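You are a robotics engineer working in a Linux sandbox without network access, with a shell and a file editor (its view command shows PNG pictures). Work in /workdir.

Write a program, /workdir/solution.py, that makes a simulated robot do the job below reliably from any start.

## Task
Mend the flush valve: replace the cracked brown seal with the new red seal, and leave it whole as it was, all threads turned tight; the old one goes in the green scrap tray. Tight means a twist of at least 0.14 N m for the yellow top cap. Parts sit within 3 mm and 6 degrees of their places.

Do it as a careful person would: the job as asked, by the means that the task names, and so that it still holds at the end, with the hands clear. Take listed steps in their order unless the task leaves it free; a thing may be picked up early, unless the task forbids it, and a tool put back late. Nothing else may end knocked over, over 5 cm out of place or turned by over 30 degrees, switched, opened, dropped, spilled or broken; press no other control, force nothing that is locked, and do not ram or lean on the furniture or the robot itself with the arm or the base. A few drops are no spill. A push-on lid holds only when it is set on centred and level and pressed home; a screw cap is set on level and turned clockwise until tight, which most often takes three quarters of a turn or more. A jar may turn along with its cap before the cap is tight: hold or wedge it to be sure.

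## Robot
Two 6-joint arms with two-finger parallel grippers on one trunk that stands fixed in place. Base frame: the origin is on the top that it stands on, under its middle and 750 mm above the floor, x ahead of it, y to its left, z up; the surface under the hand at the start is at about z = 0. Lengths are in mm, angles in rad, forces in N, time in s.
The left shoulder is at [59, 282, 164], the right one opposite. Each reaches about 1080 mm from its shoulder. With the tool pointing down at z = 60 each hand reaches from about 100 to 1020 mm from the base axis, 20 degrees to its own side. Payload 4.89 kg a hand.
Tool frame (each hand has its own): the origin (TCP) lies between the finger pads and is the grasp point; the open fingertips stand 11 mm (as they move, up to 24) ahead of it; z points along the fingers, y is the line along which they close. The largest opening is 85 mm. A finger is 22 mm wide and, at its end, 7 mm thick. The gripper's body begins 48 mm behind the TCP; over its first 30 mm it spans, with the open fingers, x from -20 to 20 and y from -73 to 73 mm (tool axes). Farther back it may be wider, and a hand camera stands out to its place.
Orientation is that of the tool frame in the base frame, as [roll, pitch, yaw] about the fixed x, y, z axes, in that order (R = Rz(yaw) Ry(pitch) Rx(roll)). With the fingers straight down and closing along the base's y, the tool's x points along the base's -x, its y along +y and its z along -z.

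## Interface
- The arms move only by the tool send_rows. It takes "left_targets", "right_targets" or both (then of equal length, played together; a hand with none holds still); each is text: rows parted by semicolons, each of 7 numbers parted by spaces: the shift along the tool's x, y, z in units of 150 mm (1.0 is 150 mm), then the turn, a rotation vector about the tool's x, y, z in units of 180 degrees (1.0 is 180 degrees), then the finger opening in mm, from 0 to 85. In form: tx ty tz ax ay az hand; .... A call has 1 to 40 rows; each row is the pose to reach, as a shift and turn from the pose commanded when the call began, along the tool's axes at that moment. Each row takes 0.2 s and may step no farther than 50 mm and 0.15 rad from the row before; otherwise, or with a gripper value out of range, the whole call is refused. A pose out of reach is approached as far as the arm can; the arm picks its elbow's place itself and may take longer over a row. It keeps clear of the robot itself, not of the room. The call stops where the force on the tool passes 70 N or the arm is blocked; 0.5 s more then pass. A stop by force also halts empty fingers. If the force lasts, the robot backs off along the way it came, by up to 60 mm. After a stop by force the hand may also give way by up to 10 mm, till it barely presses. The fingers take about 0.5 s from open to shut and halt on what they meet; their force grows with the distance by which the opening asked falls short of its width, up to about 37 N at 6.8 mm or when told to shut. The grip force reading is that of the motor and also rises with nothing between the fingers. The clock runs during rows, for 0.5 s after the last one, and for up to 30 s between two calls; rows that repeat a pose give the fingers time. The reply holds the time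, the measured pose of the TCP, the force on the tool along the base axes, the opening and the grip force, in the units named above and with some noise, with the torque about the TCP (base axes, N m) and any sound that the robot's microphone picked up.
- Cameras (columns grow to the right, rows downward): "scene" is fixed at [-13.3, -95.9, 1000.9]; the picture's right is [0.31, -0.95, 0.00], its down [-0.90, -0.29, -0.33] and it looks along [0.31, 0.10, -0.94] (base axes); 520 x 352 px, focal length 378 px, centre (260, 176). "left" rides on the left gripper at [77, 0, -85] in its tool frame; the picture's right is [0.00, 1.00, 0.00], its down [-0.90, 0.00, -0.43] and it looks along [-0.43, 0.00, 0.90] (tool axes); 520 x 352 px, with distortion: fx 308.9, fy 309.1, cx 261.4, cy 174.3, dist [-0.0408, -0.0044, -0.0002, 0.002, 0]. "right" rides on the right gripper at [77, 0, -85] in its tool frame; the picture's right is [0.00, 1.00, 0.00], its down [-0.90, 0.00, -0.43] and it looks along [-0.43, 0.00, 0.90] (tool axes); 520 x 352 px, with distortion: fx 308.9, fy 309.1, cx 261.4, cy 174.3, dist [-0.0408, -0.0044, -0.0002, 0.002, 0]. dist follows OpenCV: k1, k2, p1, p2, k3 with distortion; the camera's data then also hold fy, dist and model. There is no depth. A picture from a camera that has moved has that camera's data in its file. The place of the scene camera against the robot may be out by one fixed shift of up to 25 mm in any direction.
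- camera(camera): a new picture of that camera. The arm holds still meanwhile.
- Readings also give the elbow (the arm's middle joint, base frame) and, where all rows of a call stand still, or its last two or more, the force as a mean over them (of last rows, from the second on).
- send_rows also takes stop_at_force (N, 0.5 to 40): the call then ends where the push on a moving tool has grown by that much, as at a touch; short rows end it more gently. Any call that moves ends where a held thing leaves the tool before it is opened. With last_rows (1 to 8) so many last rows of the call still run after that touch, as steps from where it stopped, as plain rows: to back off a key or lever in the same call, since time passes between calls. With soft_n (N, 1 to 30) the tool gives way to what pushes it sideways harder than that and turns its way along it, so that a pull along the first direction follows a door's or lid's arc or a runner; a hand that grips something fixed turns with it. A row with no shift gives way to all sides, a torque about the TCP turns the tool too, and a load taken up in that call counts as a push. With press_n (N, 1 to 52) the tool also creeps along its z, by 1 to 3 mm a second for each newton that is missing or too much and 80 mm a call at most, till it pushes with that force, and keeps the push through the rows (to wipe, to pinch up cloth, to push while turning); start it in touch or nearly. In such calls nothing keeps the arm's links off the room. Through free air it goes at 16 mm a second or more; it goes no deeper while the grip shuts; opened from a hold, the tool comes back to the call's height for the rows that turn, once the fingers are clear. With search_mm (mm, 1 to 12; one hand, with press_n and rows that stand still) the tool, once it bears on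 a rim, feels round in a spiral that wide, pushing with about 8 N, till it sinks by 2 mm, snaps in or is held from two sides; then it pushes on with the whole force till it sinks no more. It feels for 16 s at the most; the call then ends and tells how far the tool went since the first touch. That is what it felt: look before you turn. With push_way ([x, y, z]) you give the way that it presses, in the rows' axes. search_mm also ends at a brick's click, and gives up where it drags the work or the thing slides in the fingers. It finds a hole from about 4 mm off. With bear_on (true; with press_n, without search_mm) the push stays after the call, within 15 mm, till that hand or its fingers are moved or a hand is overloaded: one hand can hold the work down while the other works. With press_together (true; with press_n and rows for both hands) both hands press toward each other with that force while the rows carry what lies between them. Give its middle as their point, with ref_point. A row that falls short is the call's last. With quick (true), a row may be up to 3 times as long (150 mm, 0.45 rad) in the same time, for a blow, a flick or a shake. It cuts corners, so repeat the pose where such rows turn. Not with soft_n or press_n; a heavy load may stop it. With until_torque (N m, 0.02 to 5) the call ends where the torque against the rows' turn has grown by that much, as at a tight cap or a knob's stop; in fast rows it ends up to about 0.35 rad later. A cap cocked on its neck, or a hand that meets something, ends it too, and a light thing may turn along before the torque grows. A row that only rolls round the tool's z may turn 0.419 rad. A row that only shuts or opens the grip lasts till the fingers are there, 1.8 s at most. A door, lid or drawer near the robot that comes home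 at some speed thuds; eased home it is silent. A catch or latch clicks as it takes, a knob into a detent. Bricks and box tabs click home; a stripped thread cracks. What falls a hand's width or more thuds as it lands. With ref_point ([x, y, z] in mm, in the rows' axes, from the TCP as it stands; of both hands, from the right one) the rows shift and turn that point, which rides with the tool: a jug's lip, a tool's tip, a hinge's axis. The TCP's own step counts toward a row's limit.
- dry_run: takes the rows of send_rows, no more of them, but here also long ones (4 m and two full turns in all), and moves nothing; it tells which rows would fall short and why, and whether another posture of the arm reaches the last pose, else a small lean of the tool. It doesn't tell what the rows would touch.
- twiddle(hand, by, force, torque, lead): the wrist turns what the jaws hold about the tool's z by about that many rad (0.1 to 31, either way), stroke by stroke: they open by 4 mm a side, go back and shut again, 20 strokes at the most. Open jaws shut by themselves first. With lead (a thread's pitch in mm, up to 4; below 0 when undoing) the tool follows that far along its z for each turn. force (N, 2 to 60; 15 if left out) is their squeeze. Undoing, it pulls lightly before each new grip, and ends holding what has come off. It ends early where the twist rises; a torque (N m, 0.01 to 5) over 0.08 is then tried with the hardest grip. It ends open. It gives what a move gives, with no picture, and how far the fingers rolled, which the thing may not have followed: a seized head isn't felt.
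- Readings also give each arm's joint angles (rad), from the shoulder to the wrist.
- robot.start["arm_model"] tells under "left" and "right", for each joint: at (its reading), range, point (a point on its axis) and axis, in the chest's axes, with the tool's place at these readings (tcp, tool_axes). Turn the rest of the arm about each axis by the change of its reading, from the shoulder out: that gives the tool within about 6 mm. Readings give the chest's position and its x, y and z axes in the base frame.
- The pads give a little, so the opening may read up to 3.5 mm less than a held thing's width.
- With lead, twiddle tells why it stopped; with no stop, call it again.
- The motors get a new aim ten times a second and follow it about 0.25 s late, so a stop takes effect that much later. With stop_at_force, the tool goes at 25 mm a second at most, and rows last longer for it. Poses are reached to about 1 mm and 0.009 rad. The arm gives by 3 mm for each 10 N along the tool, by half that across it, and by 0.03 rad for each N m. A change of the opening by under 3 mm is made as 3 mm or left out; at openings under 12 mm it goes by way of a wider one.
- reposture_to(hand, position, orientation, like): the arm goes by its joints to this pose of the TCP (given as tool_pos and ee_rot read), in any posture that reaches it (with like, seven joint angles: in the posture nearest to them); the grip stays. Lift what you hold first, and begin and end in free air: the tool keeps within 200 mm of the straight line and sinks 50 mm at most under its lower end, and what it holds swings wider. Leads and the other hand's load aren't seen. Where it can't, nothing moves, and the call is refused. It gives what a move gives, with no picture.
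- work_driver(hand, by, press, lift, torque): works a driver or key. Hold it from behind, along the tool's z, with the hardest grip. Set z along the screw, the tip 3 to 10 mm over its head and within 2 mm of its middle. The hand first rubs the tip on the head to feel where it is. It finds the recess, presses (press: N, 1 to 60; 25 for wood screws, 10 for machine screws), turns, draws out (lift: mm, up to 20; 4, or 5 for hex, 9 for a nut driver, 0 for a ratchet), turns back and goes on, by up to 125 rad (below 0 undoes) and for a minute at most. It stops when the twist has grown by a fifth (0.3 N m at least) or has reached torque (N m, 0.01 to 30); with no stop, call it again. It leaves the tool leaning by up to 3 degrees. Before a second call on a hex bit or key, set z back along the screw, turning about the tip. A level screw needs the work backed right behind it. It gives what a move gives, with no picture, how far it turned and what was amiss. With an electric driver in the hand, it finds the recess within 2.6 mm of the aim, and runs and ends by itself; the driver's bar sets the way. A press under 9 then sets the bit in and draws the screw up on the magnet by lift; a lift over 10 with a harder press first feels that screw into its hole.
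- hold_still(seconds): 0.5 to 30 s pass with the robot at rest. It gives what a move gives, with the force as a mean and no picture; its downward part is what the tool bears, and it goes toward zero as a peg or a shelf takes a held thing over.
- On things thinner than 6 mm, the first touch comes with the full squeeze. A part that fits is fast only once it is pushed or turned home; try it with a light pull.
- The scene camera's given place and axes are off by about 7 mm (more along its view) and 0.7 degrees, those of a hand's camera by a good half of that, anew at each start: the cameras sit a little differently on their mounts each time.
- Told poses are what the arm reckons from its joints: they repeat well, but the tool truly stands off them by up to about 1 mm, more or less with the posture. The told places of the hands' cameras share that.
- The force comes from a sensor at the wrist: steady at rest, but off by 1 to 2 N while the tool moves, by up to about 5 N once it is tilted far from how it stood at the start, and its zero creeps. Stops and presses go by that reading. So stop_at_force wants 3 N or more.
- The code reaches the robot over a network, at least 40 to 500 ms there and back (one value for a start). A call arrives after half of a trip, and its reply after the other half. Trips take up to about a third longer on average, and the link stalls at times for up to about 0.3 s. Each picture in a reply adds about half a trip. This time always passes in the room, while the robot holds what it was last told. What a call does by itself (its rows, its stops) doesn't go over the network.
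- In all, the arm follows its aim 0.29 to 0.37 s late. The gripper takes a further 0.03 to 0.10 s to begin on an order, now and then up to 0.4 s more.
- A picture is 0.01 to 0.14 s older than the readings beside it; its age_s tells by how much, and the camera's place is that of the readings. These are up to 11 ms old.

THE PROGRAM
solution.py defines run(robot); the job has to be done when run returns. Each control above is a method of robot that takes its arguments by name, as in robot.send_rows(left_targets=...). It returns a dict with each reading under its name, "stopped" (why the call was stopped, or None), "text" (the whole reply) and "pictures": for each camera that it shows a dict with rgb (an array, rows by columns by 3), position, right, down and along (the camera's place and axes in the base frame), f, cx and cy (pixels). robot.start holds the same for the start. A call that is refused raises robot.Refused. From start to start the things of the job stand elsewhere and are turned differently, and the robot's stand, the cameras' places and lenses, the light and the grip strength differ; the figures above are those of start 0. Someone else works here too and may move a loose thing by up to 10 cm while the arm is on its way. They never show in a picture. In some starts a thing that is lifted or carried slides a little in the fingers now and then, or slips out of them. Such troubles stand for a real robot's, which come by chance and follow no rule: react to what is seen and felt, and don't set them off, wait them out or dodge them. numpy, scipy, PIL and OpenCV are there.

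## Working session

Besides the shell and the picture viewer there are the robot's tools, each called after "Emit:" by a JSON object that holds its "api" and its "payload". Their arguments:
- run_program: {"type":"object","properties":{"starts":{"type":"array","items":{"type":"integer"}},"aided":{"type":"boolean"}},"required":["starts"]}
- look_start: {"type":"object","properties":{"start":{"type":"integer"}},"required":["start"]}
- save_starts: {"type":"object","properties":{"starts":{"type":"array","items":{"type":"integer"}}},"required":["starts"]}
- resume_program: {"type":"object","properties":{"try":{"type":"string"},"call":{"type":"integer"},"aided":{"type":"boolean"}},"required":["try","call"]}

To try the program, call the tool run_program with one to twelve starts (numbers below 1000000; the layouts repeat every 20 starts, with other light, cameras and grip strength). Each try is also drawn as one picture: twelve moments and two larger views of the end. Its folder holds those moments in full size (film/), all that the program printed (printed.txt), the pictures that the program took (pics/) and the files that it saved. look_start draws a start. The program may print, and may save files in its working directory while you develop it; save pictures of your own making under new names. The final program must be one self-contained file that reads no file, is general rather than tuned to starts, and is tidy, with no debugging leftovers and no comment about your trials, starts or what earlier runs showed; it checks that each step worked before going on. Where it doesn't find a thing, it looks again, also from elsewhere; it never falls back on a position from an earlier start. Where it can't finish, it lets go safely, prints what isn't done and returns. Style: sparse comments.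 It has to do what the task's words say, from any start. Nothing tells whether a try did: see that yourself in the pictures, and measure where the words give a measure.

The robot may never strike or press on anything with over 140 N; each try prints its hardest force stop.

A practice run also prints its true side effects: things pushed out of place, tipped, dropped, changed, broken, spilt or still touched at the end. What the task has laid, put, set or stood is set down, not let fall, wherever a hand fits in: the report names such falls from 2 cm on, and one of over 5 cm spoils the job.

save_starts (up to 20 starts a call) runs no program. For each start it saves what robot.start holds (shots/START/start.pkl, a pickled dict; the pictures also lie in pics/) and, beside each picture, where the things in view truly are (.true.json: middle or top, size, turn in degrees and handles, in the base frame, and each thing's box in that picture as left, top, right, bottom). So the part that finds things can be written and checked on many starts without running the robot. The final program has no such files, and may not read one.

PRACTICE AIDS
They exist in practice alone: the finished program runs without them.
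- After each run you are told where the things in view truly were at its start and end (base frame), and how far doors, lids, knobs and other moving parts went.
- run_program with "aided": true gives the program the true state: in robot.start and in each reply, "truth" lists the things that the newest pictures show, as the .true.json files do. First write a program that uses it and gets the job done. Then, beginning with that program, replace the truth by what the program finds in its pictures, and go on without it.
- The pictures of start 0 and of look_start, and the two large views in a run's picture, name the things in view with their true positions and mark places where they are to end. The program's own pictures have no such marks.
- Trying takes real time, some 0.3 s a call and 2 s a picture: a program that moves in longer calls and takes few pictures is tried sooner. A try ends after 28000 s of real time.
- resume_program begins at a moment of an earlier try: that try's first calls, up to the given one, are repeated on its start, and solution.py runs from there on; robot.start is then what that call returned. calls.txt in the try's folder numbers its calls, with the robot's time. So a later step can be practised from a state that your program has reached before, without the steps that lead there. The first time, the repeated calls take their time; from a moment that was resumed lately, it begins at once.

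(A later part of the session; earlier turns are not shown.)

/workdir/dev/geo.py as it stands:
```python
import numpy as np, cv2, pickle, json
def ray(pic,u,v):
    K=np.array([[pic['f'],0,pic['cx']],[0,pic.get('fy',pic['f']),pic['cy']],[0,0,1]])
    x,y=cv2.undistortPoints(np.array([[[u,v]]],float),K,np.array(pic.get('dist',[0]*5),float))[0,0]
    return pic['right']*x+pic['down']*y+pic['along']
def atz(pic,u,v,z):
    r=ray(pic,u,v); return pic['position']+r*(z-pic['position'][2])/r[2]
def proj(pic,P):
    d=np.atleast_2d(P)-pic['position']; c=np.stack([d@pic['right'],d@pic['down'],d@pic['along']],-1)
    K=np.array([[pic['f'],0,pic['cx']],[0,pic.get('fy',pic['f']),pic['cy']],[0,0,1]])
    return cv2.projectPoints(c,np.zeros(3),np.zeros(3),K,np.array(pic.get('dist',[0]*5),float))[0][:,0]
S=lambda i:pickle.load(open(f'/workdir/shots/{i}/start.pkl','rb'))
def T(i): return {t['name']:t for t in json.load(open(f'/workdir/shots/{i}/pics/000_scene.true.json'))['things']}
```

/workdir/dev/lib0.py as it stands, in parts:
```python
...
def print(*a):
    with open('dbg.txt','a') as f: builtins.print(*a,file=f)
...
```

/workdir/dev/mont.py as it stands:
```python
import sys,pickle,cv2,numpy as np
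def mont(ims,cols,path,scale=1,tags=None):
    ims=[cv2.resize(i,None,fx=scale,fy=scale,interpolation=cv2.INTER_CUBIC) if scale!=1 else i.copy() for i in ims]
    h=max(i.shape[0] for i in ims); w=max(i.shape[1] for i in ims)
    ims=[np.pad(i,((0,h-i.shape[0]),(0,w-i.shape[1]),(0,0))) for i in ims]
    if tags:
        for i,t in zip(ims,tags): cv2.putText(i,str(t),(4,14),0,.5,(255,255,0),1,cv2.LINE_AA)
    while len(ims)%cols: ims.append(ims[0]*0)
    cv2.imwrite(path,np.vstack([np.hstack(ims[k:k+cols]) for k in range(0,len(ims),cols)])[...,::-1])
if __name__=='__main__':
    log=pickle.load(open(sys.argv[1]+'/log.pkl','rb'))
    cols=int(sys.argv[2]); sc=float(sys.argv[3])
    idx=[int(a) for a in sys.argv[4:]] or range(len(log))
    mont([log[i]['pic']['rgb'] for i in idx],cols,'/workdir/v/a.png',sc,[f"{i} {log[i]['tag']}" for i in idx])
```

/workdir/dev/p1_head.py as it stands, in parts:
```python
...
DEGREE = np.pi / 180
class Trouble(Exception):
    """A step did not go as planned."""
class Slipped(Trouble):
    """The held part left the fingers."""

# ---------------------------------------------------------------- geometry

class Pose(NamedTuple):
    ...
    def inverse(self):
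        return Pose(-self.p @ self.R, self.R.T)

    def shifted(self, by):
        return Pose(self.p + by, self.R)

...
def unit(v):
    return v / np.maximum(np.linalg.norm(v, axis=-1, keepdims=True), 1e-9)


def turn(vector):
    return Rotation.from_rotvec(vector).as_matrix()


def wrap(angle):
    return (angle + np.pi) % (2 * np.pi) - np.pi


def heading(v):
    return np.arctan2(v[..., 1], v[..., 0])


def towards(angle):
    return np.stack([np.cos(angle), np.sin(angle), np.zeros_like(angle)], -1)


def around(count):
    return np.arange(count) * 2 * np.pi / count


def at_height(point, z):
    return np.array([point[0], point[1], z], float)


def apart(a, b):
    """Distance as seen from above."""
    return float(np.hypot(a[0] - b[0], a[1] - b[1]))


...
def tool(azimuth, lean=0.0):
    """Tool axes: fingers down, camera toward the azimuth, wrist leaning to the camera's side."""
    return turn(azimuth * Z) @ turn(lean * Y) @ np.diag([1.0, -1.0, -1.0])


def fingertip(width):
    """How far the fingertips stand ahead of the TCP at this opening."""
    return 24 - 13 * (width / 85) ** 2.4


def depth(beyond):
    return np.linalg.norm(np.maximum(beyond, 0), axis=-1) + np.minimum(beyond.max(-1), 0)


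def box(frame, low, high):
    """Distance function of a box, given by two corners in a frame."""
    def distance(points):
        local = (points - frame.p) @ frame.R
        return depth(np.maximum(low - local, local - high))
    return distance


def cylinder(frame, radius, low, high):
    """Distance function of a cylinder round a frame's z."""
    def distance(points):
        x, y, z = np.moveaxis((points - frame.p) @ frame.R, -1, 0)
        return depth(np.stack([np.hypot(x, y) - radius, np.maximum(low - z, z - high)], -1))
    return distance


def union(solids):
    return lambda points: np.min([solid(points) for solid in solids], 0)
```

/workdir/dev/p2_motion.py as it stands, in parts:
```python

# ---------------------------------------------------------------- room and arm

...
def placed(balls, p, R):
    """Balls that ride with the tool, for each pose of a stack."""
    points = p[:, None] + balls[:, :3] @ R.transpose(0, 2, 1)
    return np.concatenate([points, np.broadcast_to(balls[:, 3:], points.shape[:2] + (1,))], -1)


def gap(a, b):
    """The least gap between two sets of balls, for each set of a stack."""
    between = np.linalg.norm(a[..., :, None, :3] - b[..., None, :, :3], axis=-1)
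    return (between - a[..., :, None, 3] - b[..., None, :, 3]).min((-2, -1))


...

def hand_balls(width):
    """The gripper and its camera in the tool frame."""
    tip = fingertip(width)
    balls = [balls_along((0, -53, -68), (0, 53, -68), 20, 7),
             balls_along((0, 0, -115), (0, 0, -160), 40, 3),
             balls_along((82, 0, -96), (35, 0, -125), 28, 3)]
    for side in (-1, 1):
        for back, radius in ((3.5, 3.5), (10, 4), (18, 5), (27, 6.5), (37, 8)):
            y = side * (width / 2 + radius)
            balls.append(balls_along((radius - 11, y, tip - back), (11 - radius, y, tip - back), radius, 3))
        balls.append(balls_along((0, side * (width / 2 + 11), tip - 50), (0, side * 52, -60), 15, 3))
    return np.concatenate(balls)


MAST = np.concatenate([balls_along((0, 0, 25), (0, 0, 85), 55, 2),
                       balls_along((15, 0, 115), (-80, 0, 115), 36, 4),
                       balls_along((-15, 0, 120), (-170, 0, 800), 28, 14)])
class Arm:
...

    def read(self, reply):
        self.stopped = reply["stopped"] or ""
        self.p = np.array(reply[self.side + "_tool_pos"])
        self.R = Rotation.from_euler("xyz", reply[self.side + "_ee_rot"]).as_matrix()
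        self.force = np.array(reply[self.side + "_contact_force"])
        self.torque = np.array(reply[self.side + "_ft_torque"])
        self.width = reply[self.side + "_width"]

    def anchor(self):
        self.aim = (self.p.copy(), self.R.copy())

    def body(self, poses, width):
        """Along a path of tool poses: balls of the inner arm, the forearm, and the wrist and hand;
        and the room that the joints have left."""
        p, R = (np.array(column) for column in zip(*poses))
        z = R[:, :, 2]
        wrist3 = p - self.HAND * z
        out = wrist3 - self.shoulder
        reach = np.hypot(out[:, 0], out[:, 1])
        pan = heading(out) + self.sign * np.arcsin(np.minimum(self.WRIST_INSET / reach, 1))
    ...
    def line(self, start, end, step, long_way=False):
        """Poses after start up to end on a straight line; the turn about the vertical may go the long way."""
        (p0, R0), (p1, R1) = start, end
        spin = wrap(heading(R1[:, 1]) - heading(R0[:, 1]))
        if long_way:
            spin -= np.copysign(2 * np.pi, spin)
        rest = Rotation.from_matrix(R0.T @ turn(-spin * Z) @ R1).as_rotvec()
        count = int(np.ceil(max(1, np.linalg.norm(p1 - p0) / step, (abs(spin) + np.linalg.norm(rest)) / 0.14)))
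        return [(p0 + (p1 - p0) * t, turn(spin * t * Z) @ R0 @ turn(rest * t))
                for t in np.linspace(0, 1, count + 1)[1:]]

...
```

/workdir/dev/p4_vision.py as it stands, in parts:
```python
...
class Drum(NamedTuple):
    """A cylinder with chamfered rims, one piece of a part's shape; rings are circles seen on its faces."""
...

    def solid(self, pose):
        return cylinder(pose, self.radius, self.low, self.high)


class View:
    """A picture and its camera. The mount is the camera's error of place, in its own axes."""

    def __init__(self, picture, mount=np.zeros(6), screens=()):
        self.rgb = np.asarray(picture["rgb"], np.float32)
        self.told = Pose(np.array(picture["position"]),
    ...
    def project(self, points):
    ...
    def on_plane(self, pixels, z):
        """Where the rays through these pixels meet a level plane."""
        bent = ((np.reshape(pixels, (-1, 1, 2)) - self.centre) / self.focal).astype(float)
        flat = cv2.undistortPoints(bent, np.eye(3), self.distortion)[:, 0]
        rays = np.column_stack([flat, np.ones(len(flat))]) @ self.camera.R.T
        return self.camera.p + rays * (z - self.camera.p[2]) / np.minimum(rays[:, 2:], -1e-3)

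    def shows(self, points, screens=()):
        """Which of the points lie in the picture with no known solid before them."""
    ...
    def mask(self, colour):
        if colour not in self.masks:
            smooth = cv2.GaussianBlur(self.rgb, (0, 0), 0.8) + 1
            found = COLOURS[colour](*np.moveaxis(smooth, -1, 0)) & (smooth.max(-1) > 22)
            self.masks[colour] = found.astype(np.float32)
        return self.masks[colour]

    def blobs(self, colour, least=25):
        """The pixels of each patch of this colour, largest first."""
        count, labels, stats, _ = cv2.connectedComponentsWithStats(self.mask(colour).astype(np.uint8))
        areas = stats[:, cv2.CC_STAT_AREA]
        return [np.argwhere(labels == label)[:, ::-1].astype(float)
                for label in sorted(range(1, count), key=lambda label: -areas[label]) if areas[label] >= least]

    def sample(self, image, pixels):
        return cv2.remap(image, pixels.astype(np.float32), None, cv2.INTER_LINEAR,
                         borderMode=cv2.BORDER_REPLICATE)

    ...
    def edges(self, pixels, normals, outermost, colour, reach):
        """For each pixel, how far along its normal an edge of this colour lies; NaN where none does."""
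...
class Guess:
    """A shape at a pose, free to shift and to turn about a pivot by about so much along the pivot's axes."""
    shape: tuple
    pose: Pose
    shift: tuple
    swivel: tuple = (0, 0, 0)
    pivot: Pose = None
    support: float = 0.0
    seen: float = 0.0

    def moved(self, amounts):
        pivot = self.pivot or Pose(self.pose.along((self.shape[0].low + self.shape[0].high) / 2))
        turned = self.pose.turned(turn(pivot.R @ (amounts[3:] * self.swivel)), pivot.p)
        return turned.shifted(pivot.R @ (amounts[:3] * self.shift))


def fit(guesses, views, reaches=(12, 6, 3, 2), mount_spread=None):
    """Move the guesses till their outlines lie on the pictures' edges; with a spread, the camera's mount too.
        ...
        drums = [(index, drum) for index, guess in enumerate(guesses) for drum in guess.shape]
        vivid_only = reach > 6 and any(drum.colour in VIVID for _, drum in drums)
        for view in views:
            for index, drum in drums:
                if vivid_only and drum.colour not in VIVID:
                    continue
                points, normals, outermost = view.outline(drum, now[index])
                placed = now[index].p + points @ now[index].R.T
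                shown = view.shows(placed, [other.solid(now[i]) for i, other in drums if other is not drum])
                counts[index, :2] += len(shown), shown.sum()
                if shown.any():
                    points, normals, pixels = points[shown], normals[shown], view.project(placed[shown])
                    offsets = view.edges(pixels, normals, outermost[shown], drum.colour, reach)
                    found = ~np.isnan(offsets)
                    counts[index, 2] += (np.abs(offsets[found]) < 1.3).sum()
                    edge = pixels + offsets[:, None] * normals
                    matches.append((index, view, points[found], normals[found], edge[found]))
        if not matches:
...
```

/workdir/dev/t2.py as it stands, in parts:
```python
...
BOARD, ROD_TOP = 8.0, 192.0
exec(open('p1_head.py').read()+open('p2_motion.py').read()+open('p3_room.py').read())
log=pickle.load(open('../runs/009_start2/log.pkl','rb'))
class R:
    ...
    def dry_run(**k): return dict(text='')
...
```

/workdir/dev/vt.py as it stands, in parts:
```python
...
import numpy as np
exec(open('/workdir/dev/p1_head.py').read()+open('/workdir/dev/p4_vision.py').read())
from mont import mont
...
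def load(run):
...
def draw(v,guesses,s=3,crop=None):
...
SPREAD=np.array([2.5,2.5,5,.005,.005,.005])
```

View /workdir/v/a.png

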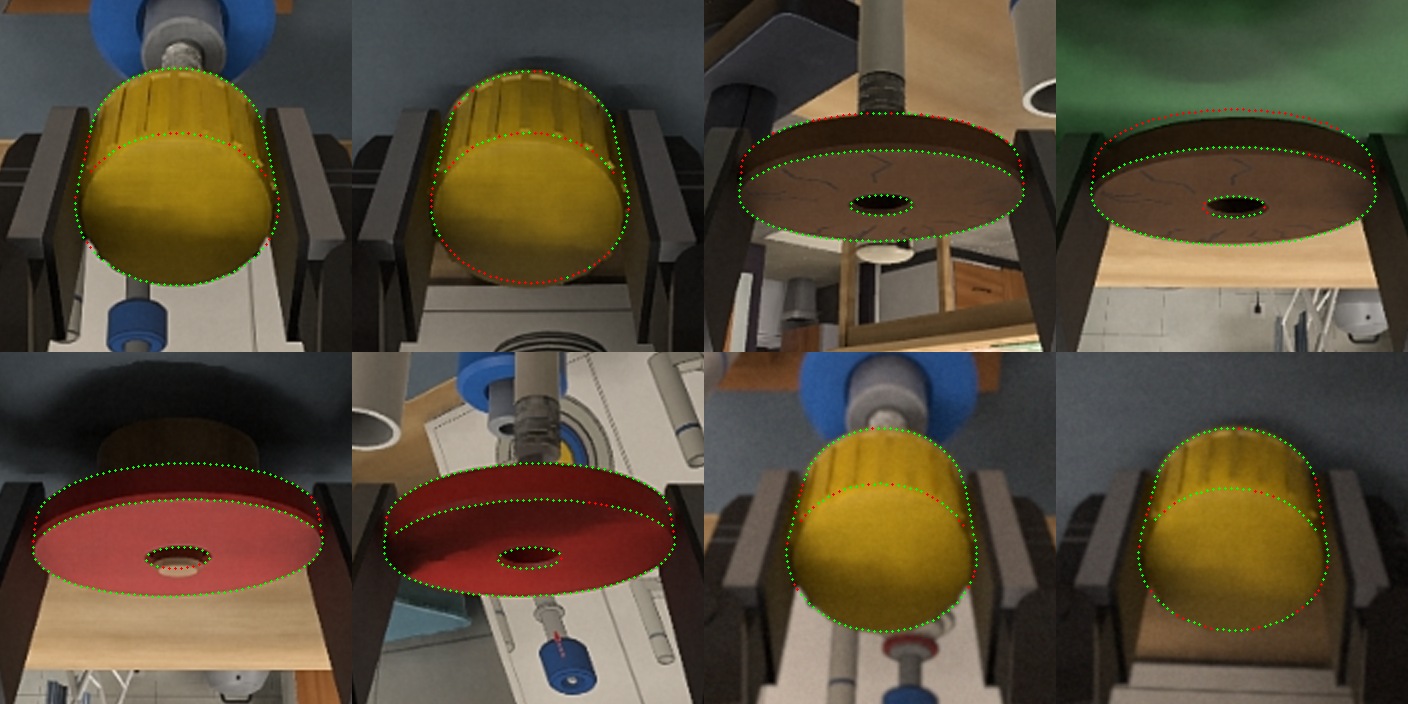

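```bash
cd /workdir/dev; python3 - <<'E'
s=open('p2_motion.py').read()
a=s.index("def depth("); b=s.index("def hand_balls(")
s=s[:a]+s[b:]
s=s.replace("# ---------------------------------------------------------------- room and arm","# ---------------------------------------------------------------- arm and room")
a=s.index("    def read(self, reply):"); b=s.index("    def body(")
s=s[:a]+'''    def read(self, reply):
        self.stopped = reply["stopped"] or ""
        self.pose = Pose(np.array(reply[self.side + "_tool_pos"]),
                         Rotation.from_euler("xyz", reply[self.side + "_ee_rot"]).as_matrix())
        self.width = reply[self.side + "_width"]

    def anchor(self):
        self.aim = self.pose

    def finger_solids(self):
        half, tip = self.width / 2, fingertip(self.width)
        sides = (self.pose, self.pose @ Pose(0 * Z, turn(np.pi * Z)))
        return [box(side, *corners) for side in sides
                for corners in (((-12, half + 0.3, tip - 75), (12, half + 9, tip + 0.5)),
                                ((-20, half + 1, -80), (20, 75, tip - 32)))]

'''+s[b:]
a=s.index("        return [(p0 + (p1 - p0) * t")
s=s[:a]+'''        return [Pose(p0 + (p1 - p0) * t, turn(spin * t * Z) @ R0 @ turn(rest * t))
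                for t in np.linspace(0, 1, count + 1)[1:]]

    def rows(self, poses):
        rows, last = [], np.zeros(3)
        for pose in poses:
            shift, R = self.aim.inverse() @ pose
            vector = Rotation.from_matrix(R).as_rotvec() / np.pi
            last = vector if np.linalg.norm(vector - last) < 1 else vector - 2 * unit(vector)
            rows.append(" ".join(f"{value:.5f}" for value in (*shift / 150, *last, self.grip)))
        return {self.side + "_targets": ";".join(rows)}

    def can_follow(self, poses):
        sample = poses[::-1][::len(poses) // 40 + 1][::-1]
        return "fall short" not in self.robot.dry_run(**self.rows(sample))["text"]

    def send(self, poses, **options):
        """Play the poses. True if they ran out, False if the call was stopped."""
        for first in range(0, len(poses), 40):
            part = poses[first:first + 40]
            self.read(self.robot.send_rows(**self.rows(part), **options))
            self.aim = part[-1]
            if self.stopped or "press_n" in options:
                self.anchor()
            if "left the tool" in self.stopped:
                raise Slipped("the part slipped out of the fingers")
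            if self.stopped:
                return False
        return True

    def follow(self, poses):
        """Play a path through free air, and come to rest at its end."""
        if not self.send(poses + poses[-1:] * 2):
            raise Trouble("the arm was stopped on its way")
        off = self.pose.inverse() @ self.aim
        if np.linalg.norm(off.p) > 6 or np.trace(off.R) < 2.997:
            self.anchor()
            raise Trouble("the arm fell short")

    def move(self, pose, step=20.0):
        self.follow(self.line(self.aim, pose, step))

    def shift(self, by, step=15.0):
        self.move(self.aim.shifted(by), step)

    def fingers(self, width):
        self.grip = width
        self.send([self.aim] * 3)

    def feel(self, by, force, step=4.0):
        """Move by so much until something is met. True if something was."""
        poses = self.line(self.aim, self.aim.shifted(by), step)
        return not self.send(poses + poses[-1:] * 2, stop_at_force=force)

    def twiddle(self, **options):
        self.read(self.robot.twiddle(hand=self.side, **options))
        self.anchor()
'''
open('p2_motion.py','w').write(s)
s=open('p4_vision.py').read()
s=s.replace('''    def solid(self, pose):
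        return cylinder(pose, self.radius, self.low, self.high)
''','''    def solid(self, pose):
        return cylinder(pose, self.radius, self.low, self.high)

    def skin(self):
        """Points on the surface, about 10 mm apart."""
        circles = [(self.radius, z) for z in np.linspace(self.low, self.high, int(self.high - self.low) // 12 + 2)]
        circles += [(radius, self.low) for radius in np.arange(0, self.radius - 4, 9)]
        return np.concatenate([radius * towards(around(int(radius * 0.6) + 1)) + z * Z for radius, z in circles])
''')
s=s.replace('''    def sample(self''','''    def cover(self, drum, pose):
        """The pixels that the drum would cover."""
        hull = cv2.convexHull(self.project(pose.p + drum.corners() @ pose.R.T).round().astype(np.int32))
        return cv2.fillConvexPoly(np.zeros(self.rgb.shape[:2], np.uint8), hull, 1) > 0

    def sample(self''')
s=s.replace("    pivot: Pose = None\n","    pivot: Pose = None\n    screens: tuple = ()\n")
s=s.replace("""                shown = view.shows(placed, [other.solid(now[i]) for i, other in drums if other is not drum])
""","""                others = [other.solid(now[i]) for i, other in drums if other is not drum]
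                shown = view.shows(placed, (*others, *guesses[index].screens))
""")
s+='''

def best_fit(guesses, views, reaches):
    """Fit each guess by itself; the one that lies best on the edges."""
    for guess in guesses:
        fit([guess], views, reaches)
    return max(guesses, key=lambda guess: guess.support * min(guess.seen, 0.4))
'''
open('p4_vision.py','w').write(s)
E
cat > p3_room.py <<'E'


BOARD, BLOCK_TOP, TRAY_FLOOR, TRAY_RIM, PIPE_TOP, ROD_TOP = 8.0, 44.0, 12.0, 34.0, 178.0, 192.0
PIPE_OFFSET = np.array([0.0, -70.0, 0.0])
CRUISE = 272.0


class Room:
    """What stands in the working arm's way, and paths around it."""

    MARGIN = 22.0

    def __init__(self, arm, idle):
        self.arm = arm
        self.robot_parts = np.concatenate([MAST] + [balls[0] for balls in idle.body([idle.aim], 85)[:3]])
        self.solids = {"table": lambda points: points[..., 2], "unknown": lambda points: points[..., 2] - 210}
        self.load = np.zeros((0, 4))

    def furnish(self, bench):
        """Add the board and the valve's body, the leaflet behind them, and the headroom under the wall shelf."""
        leaflet_foot, leaflet_face = bench.p + bench.R @ (172, 0, 0), bench.R @ (-0.81, 0, 0.59)
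        behind = box(bench, (172, -320, 0), (500, 300, 268))
        self.solids.pop("unknown", None)
        self.solids.update(
            board=box(bench, (-95, -260, 0), (155, 240, BOARD)),
            block=box(bench, (-49, -101, 0), (49, 51, BLOCK_TOP)),
            guides=box(bench, (-34, -92, 0), (34, -52, 62)),
            body=union([cylinder(bench, 45, 0, 48), cylinder(bench, 32, 0, 58), cylinder(bench, 24, 0, 70)]),
            rod=cylinder(bench, 6, 0, ROD_TOP),
            pipe=cylinder(bench @ Pose(PIPE_OFFSET), 14, 0, PIPE_TOP),
            leaflet=lambda points: np.maximum((points - leaflet_foot) @ leaflet_face, behind(points)),
            wall=box(Pose(bench.p), (400, -2000, 0), (900, 2000, 2000)),
            shelf=box(Pose(bench.p), (110, -2000, 598), (900, 2000, 800)))

    def screens(self, *apart_from):
        """The solids that may stand between the camera and a part."""
        return tuple(solid for name, solid in self.solids.items()
                     if name not in ("table", "board", "wall", "shelf", *apart_from))

    def gaps(self, poses, width, loaded=True):
        """For each obstacle, the room left to it at each pose."""
        inner, middle, outer, spare = self.arm.body(poses, width)
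        p, R = (np.array(column) for column in zip(*poses))
        moving = np.concatenate([middle, outer, placed(self.load if loaded else self.load[:0], p, R)], 1)
        gaps = [spare, gap(inner, moving[:, middle.shape[1]:]),
                gap(np.concatenate([inner, moving], 1), self.robot_parts)]
        gaps += [(solid(moving[..., :3]) - moving[..., 3]).min(-1) for solid in self.solids.values()]
        return np.array(gaps)

    def crowding(self, gaps):
        return float((np.maximum(self.MARGIN - gaps.min(-1), 0) ** 2).sum())

    def routes(self, start, goal):
        """Ways from pose to pose as lists of stops: straight, or up, across and down."""
        (p0, R0), (p1, R1) = start, goal
        if not len(self.load):
            yield [goal]
        upright = tool(heading(R0[:, 1]) + np.pi / 2)
        for height in sorted({max(p0[2], p1[2])} | {h for h in range(65, 306, 40) if h > min(p0[2], p1[2])}):
            up, over = Pose(at_height(p0, max(p0[2], height)), R0), Pose(at_height(p1, max(p1[2], height)), R1)
            yield [up, over, goal]
            yield [up, Pose(up.p + 55 * unit(at_height(p1 - p0, 0)), R0), over, goal]
            yield [up, Pose(over.p + 55 * unit(at_height(p0 - p1, 0)), R1), over, goal]
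            for side, R in ((90 * X, R0), (90 * X, R1), (0 * X, upright), (-70 * X, upright)):
                yield [up, Pose(at_height((p0 + p1) / 2 + side, height), R), over, goal]

    def trace(self, route, step, long_way):
        path = [self.arm.aim]
        for stop in route:
            if np.linalg.norm(stop.p - path[-1].p) > 0.3 or not np.allclose(stop.R, path[-1].R, atol=1e-4):
                last_turn = stop.R is route[-1].R and path[-1].R is not stop.R
                path += self.arm.line(path[-1], stop, step, long_way and last_turn) + [stop]
        return path

    def plan(self, goal):
        """The shortest path to a pose that has room and that the arm can follow, or None."""
        start, width = self.arm.aim, max(self.arm.width, self.arm.grip)
        needed = np.minimum(np.minimum(self.gaps([start], width), self.gaps([goal], width))[:, 0] - 2, 6)
        for long_way in (False, True):
            ranked = []
            for route in self.routes(start, goal):
                path = self.trace(route, 25.0, long_way)
                gaps = self.gaps(path, width)
                if (gaps.min(-1) >= needed).all():
                    length = np.linalg.norm(np.diff([pose.p for pose in path], axis=0), axis=1).sum()
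                    ranked.append((length + self.crowding(gaps) / 2, route, path))
            for _, route, path in sorted(ranked, key=lambda option: option[0])[:8]:
                gaps = self.gaps(self.trace(route, 5.0, long_way), width)
                if (gaps.min(-1) >= needed).all() and self.arm.can_follow(path):
                    return path
        return None

    def enter(self, options, width):
        """Go to the first pose of the best option, each (cost, poses, ...), that has room all through; return it."""
        ranked = []
        for option in options:
            gaps = self.gaps(option[1], width, loaded=False)
            if gaps.min() > 0:
                ranked.append((option[0] + self.crowding(gaps), option))
        for _, option in sorted(ranked, key=lambda entry: entry[0])[:8]:
            path = self.plan(option[1][0])
            if path:
                self.arm.follow(path)
                return option
        raise Blocked("there is no clear way for the arm")

    def travel(self, pose):
        self.enter([(0, [pose])], self.arm.grip)
E
python3 - <<'E'
s=open('/workdir/dev/p1_head.py').read()
s=s.replace('''# ---------------------------------------------------------------- geometry''','''class Blocked(Trouble):
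    """The arm has no room for a step."""


# ---------------------------------------------------------------- geometry''')
open('/workdir/dev/p1_head.py','w').write(s)
E
cat > p5_parts.py <<'E'


# ---------------------------------------------------------------- parts

class Grip(NamedTuple):
    """The pads pinch the axis at a height, so far ahead of the TCP, the tool leaning so many degrees from it."""
    height: float
    ahead: float
    lean: float
    cost: float = 0.0

    def pose(self):
        R = tool(0.0, self.lean * DEGREE)
        return Pose(self.height * Z - self.ahead * R[:, 2], R)


def righting_grips(height, ahead, leans=(35, 45, 60, -45)):
    return tuple(Grip(height, ahead, lean, 3000) for lean in leans)


@dataclass
class Part:
    name: str
    shape: tuple
    width: float
    seat: float
    grips: tuple
    soft: bool = False
    reversible: bool = False
    pose: Pose = None

    @property
    def middle(self):
        """The height of the middle of the piece by which the part is spotted."""
        return (self.shape[0].low + self.shape[0].high) / 2

    @property
    def top(self):
        return max(drum.high for drum in self.shape)

    def solid(self):
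        return union([drum.solid(self.pose) for drum in self.shape])

    def skin(self):
        return np.concatenate([drum.skin() for drum in self.shape])


CAP = Drum("yellow", 18, 0, 22, 1, (17.3,))
FLOAT = Drum("blue", 27, 0, 34, 2.5)
FLOAT_ON_TUBE = FLOAT._replace(low=46, high=80)
TUBE = (Drum("grey", 11, 46, 100, 1, (5.8,)), Drum("grey", 22, 0, 3, 0.5), Drum("grey", 9, 9, 44))
ROD = Drum("grey", 5, 100, ROD_TOP, 0.8)
SEAL_GRIPS = (Grip(3, 13, 32), Grip(3, 16, 0, 3000))


def seal(name, colour):
    return Part(name, (Drum(colour, 28, 0, 6, 0.3, (6.25, 27.8)),), 56, 72, SEAL_GRIPS, soft=True, reversible=True)


def valve_sightings(view):
    """(score, place) of each yellow patch that sits on a blue one as the cap does on the float, best first."""
    found = []
    for pixels in view.blobs("yellow", 12):
        place = at_height(view.on_plane(pixels.mean(0), 190)[0], 0)
        cap = view.cover(CAP, Pose(place + 179 * Z))
        below = view.cover(FLOAT, Pose(place + 124 * Z)) & ~cap
        shared = cap[pixels[:, 1].astype(int), pixels[:, 0].astype(int)].sum()
        if below.any():
            found.append((shared / (cap.sum() + len(pixels) - shared) * view.mask("blue")[below].mean(), place))
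    return sorted(found, key=lambda sighting: -sighting[0])


def bench_yaw(views, valve):
    """How the valve is turned, told by the bright mouth of its overflow pipe."""
    yaws = around(240)
    mouths = valve + np.array([turn(yaw * Z) @ PIPE_OFFSET for yaw in yaws]) + PIPE_TOP * Z
    score = 0
    for view in views:
        rim, bore, beyond = (view.sample(view.rgb.min(-1), view.project(mouths[:, None] + r * towards(around(24))))
                             for r in (12, 8, 16))
        score = score + np.percentile(2 * rim - bore - beyond, 30, axis=1)
    return yaws[np.argmax(score)]


def tray_in(view):
    """The scrap tray's frame, if the view shows it whole."""
    for pixels in view.blobs("green", 400)[:2]:
        hull = cv2.convexHull(pixels.astype(np.float32))[:, 0]
        (x, y), sides, angle = cv2.minAreaRect(view.on_plane(hull, 23)[:, :2].astype(np.float32))
        if 104 < min(sides) and max(sides) < 145 and hull.min() > 1 and (hull < view.size - 2).all():
            return Pose(np.array([x, y, 0.0]), turn((angle + 90 * (sides[0] < sides[1])) * DEGREE * Z))
    return None
E
cat > t5.py <<'E'
from vt import *
exec(open('p2_motion.py').read()+open('p3_room.py').read()+open('p5_parts.py').read())
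from geo import S,T
for i in range(20):
    st=S(i); V=np.array([255.,45,0]); V[:2]={16:(155,45),19:(155,45),1:(205,45),13:(205,45),2:(255,195),3:(255,195),4:(255,95),7:(305,95),10:(305,45)}.get(i,(255,45))
    print(i,[(c[0],[(round(float(s),2),round(apart(p,V))) for s,p in valve_sightings(View(pic))[:3] if s>.03]) for c,pic in st['pictures'].items() if valve_sightings(View(pic))])
for run in ['009_start19','009_start2']+[f'010_start{i}' for i in (1,3,4,6,5,8)]:
    V,D=load(run); vs=[view(D[k]) for k in('above','above90','above270')]
    t=tray_in(vs[0]); print(run,round(wrap(bench_yaw(vs,V))/DEGREE),t and (t.p-V,round(heading(t.R[:,0])/DEGREE)),[(round(float(s),2),round(apart(p,V))) for s,p in valve_sightings(vs[0])[:3]])
E
python3 t5.py | tr -d "'" | sed 's/, /,/g'
```

```text
0 [(s,[(0.51,8)]),(r,[]),(l,[])]
1 [(s,[(0.58,20)]),(l,[])]
2 [(s,[(0.61,21)]),(l,[(0.61,2)])]
3 [(s,[(0.48,17)]),(l,[])]
4 [(s,[(0.41,18)]),(r,[]),(l,[(0.15,10)])]
5 [(s,[(0.5,27)]),(r,[]),(l,[])]
6 [(s,[(0.61,14)]),(r,[]),(l,[(0.63,3)])]
7 [(s,[(0.3,58)]),(l,[(0.75,6)])]
8 [(s,[(0.53,12)]),(r,[]),(l,[(0.76,3)])]
9 [(s,[(0.46,4)]),(r,[]),(l,[(0.73,1)])]
10 [(s,[(0.54,11)]),(r,[(0.7,2)]),(l,[(0.69,6)])]
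11 [(s,[(0.42,18)]),(r,[]),(l,[])]
12 [(s,[(0.24,86)]),(r,[]),(l,[(0.68,11)])]
13 [(s,[(0.55,26)]),(r,[]),(l,[])]
14 [(s,[(0.53,21)]),(r,[]),(l,[(0.66,6)])]
15 [(s,[(0.53,9)]),(r,[]),(l,[(0.61,3)])]
16 [(s,[(0.45,6)]),(r,[]),(l,[])]
17 [(s,[(0.6,20),(0.16,2196)]),(r,[]),(l,[(0.67,5)])]
18 [(s,[(0.57,11)]),(r,[]),(l,[])]
19 [(s,[(0.45,23)])]
009_start19 170 (array([-16.03,169.34,  0.  ]),0) [(0.87,1),(0.01,130),(0.0,100)]
009_start2 2 (array([-14.81,162.62,  0.  ]),0) [(0.7,3),(0.01,133),(0.0,108)]
010_start1 153 (array([-10.15,158.43,  0.  ]),180) [(0.75,7),(0.01,147),(0.0,97)]
010_start3 149 (array([-13.29,169.63,  0.  ]),179) [(0.87,1),(0.0,147),(0.0,119)]
010_start4 -9 (array([-17.78,160.1 ,  0.  ]),0) [(0.8,6),(0.01,136),(0.0,112)]
010_start6 75 (array([-12.43,158.94,  0.  ]),0) [(0.66,2),(0.01,133),(0.0,98)]
010_start5 87 (array([-16.64,169.98,  0.  ]),0) [(0.82,3),(0.01,139),(0.0,113)]
010_start8 0 (array([-14.28,168.45,  0.  ]),0) [(0.85,1),(0.01,140),(0.0,108)]
```

```bash
cd /workdir/dev; cat > t5.py <<'E'
from vt import *
exec(open('p2_motion.py').read()+open('p3_room.py').read()+open('p5_parts.py').read())
ims=[]
for run in ['009_start19','009_start2']+[f'010_start{i}' for i in (1,3,4,6,5,8)]:
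    V,D=load(run); vs=[view(D[k]) for k in('above','above90','above270','atcap')]
    gs=[Guess((CAP,),Pose(V+179*Z),(8,8,.3)),Guess((FLOAT,),Pose(V+124*Z),(8,8,.3))]
    m=fit(gs,vs,(25,15,8,4,3,2,2),SPREAD)
    g=Guess((Drum('grey',14,120,178,0,(12,)),),Pose(V+[0,-70,0]),(3,3,5)); fit([g],vs,(6,5,4,3,2,2))
    t=tray_in(vs[0]); print(run,round(wrap(bench_yaw(vs,V))/DEGREE),t.p-V,g.pose.p-V,round(g.support,2))
    if not ims: ims=[draw(v,[g],3,120) for v in vs]
mont(ims,4,'/workdir/v/a.png')
E
python3 t5.py
```

```text
009_start19 0 [-13.94 167.28   0.  ] [  0.08 -70.71  -1.08] 0.29
009_start2 -2 [-13.66 168.21   0.  ] [  1.11 -71.13   2.63] 0.32
010_start1 -33 [-12.97 166.94   0.  ] [  0.45 -69.51   0.51] 0.31
010_start3 0 [-11.67 167.95   0.  ] [ -0.28 -70.44   0.62] 0.28
010_start4 0 [-14.5  166.82   0.  ] [ -0.38 -71.31   1.95] 0.31
010_start6 0 [-13.08 166.95   0.  ] [  0.26 -69.12   1.58] 0.27
010_start5 0 [-14.58 167.4    0.  ] [  0.16 -70.74   1.08] 0.31
010_start8 81 [-13.83 167.92   0.  ] [ -0.2  -70.58   0.22] 0.34
```

View /workdir/v/a.png

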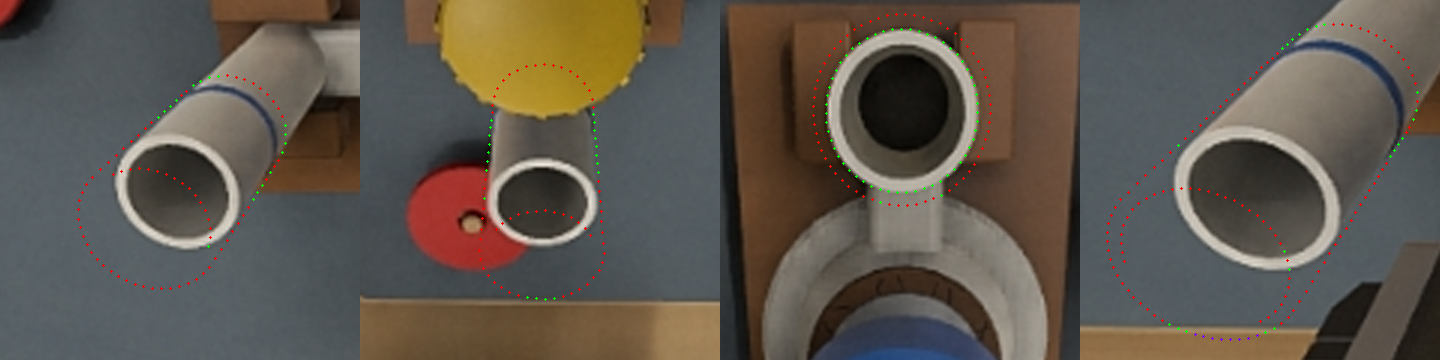

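```bash
cd /workdir/dev; sed -i "s/Drum('grey',14,120,178,0,(12,))/Drum('grey',13,100,160,0,(11,))/; s/fit(\[g\],vs,(6,5,4,3,2,2))/fit([g],vs,(6,6,5,4,3,2,2))/" t5.py; sed -i 's/34.0, 178.0, 192.0/34.0, 160.0, 192.0/' p3_room.py; python3 t5.py
```

```text
009_start19 0 [-13.94 167.28   0.  ] [ -0.07 -70.33   0.72] 0.84
009_start2 -2 [-13.66 168.21   0.  ] [ -1.05 -69.52   1.08] 0.83
010_start1 0 [-12.97 166.94   0.  ] [  0.29 -70.66   0.91] 0.79
010_start3 0 [-11.67 167.95   0.  ] [ -0.68 -70.06   0.81] 0.82
010_start4 0 [-14.5  166.82   0.  ] [  0.01 -70.2    0.72] 0.84
010_start6 0 [-13.08 166.95   0.  ] [ -0.18 -70.52   0.79] 0.83
010_start5 0 [-14.58 167.4    0.  ] [ -0.23 -70.06   0.86] 0.85
010_start8 0 [-13.83 167.92   0.  ] [ -0.33 -69.88   0.69] 0.84
```

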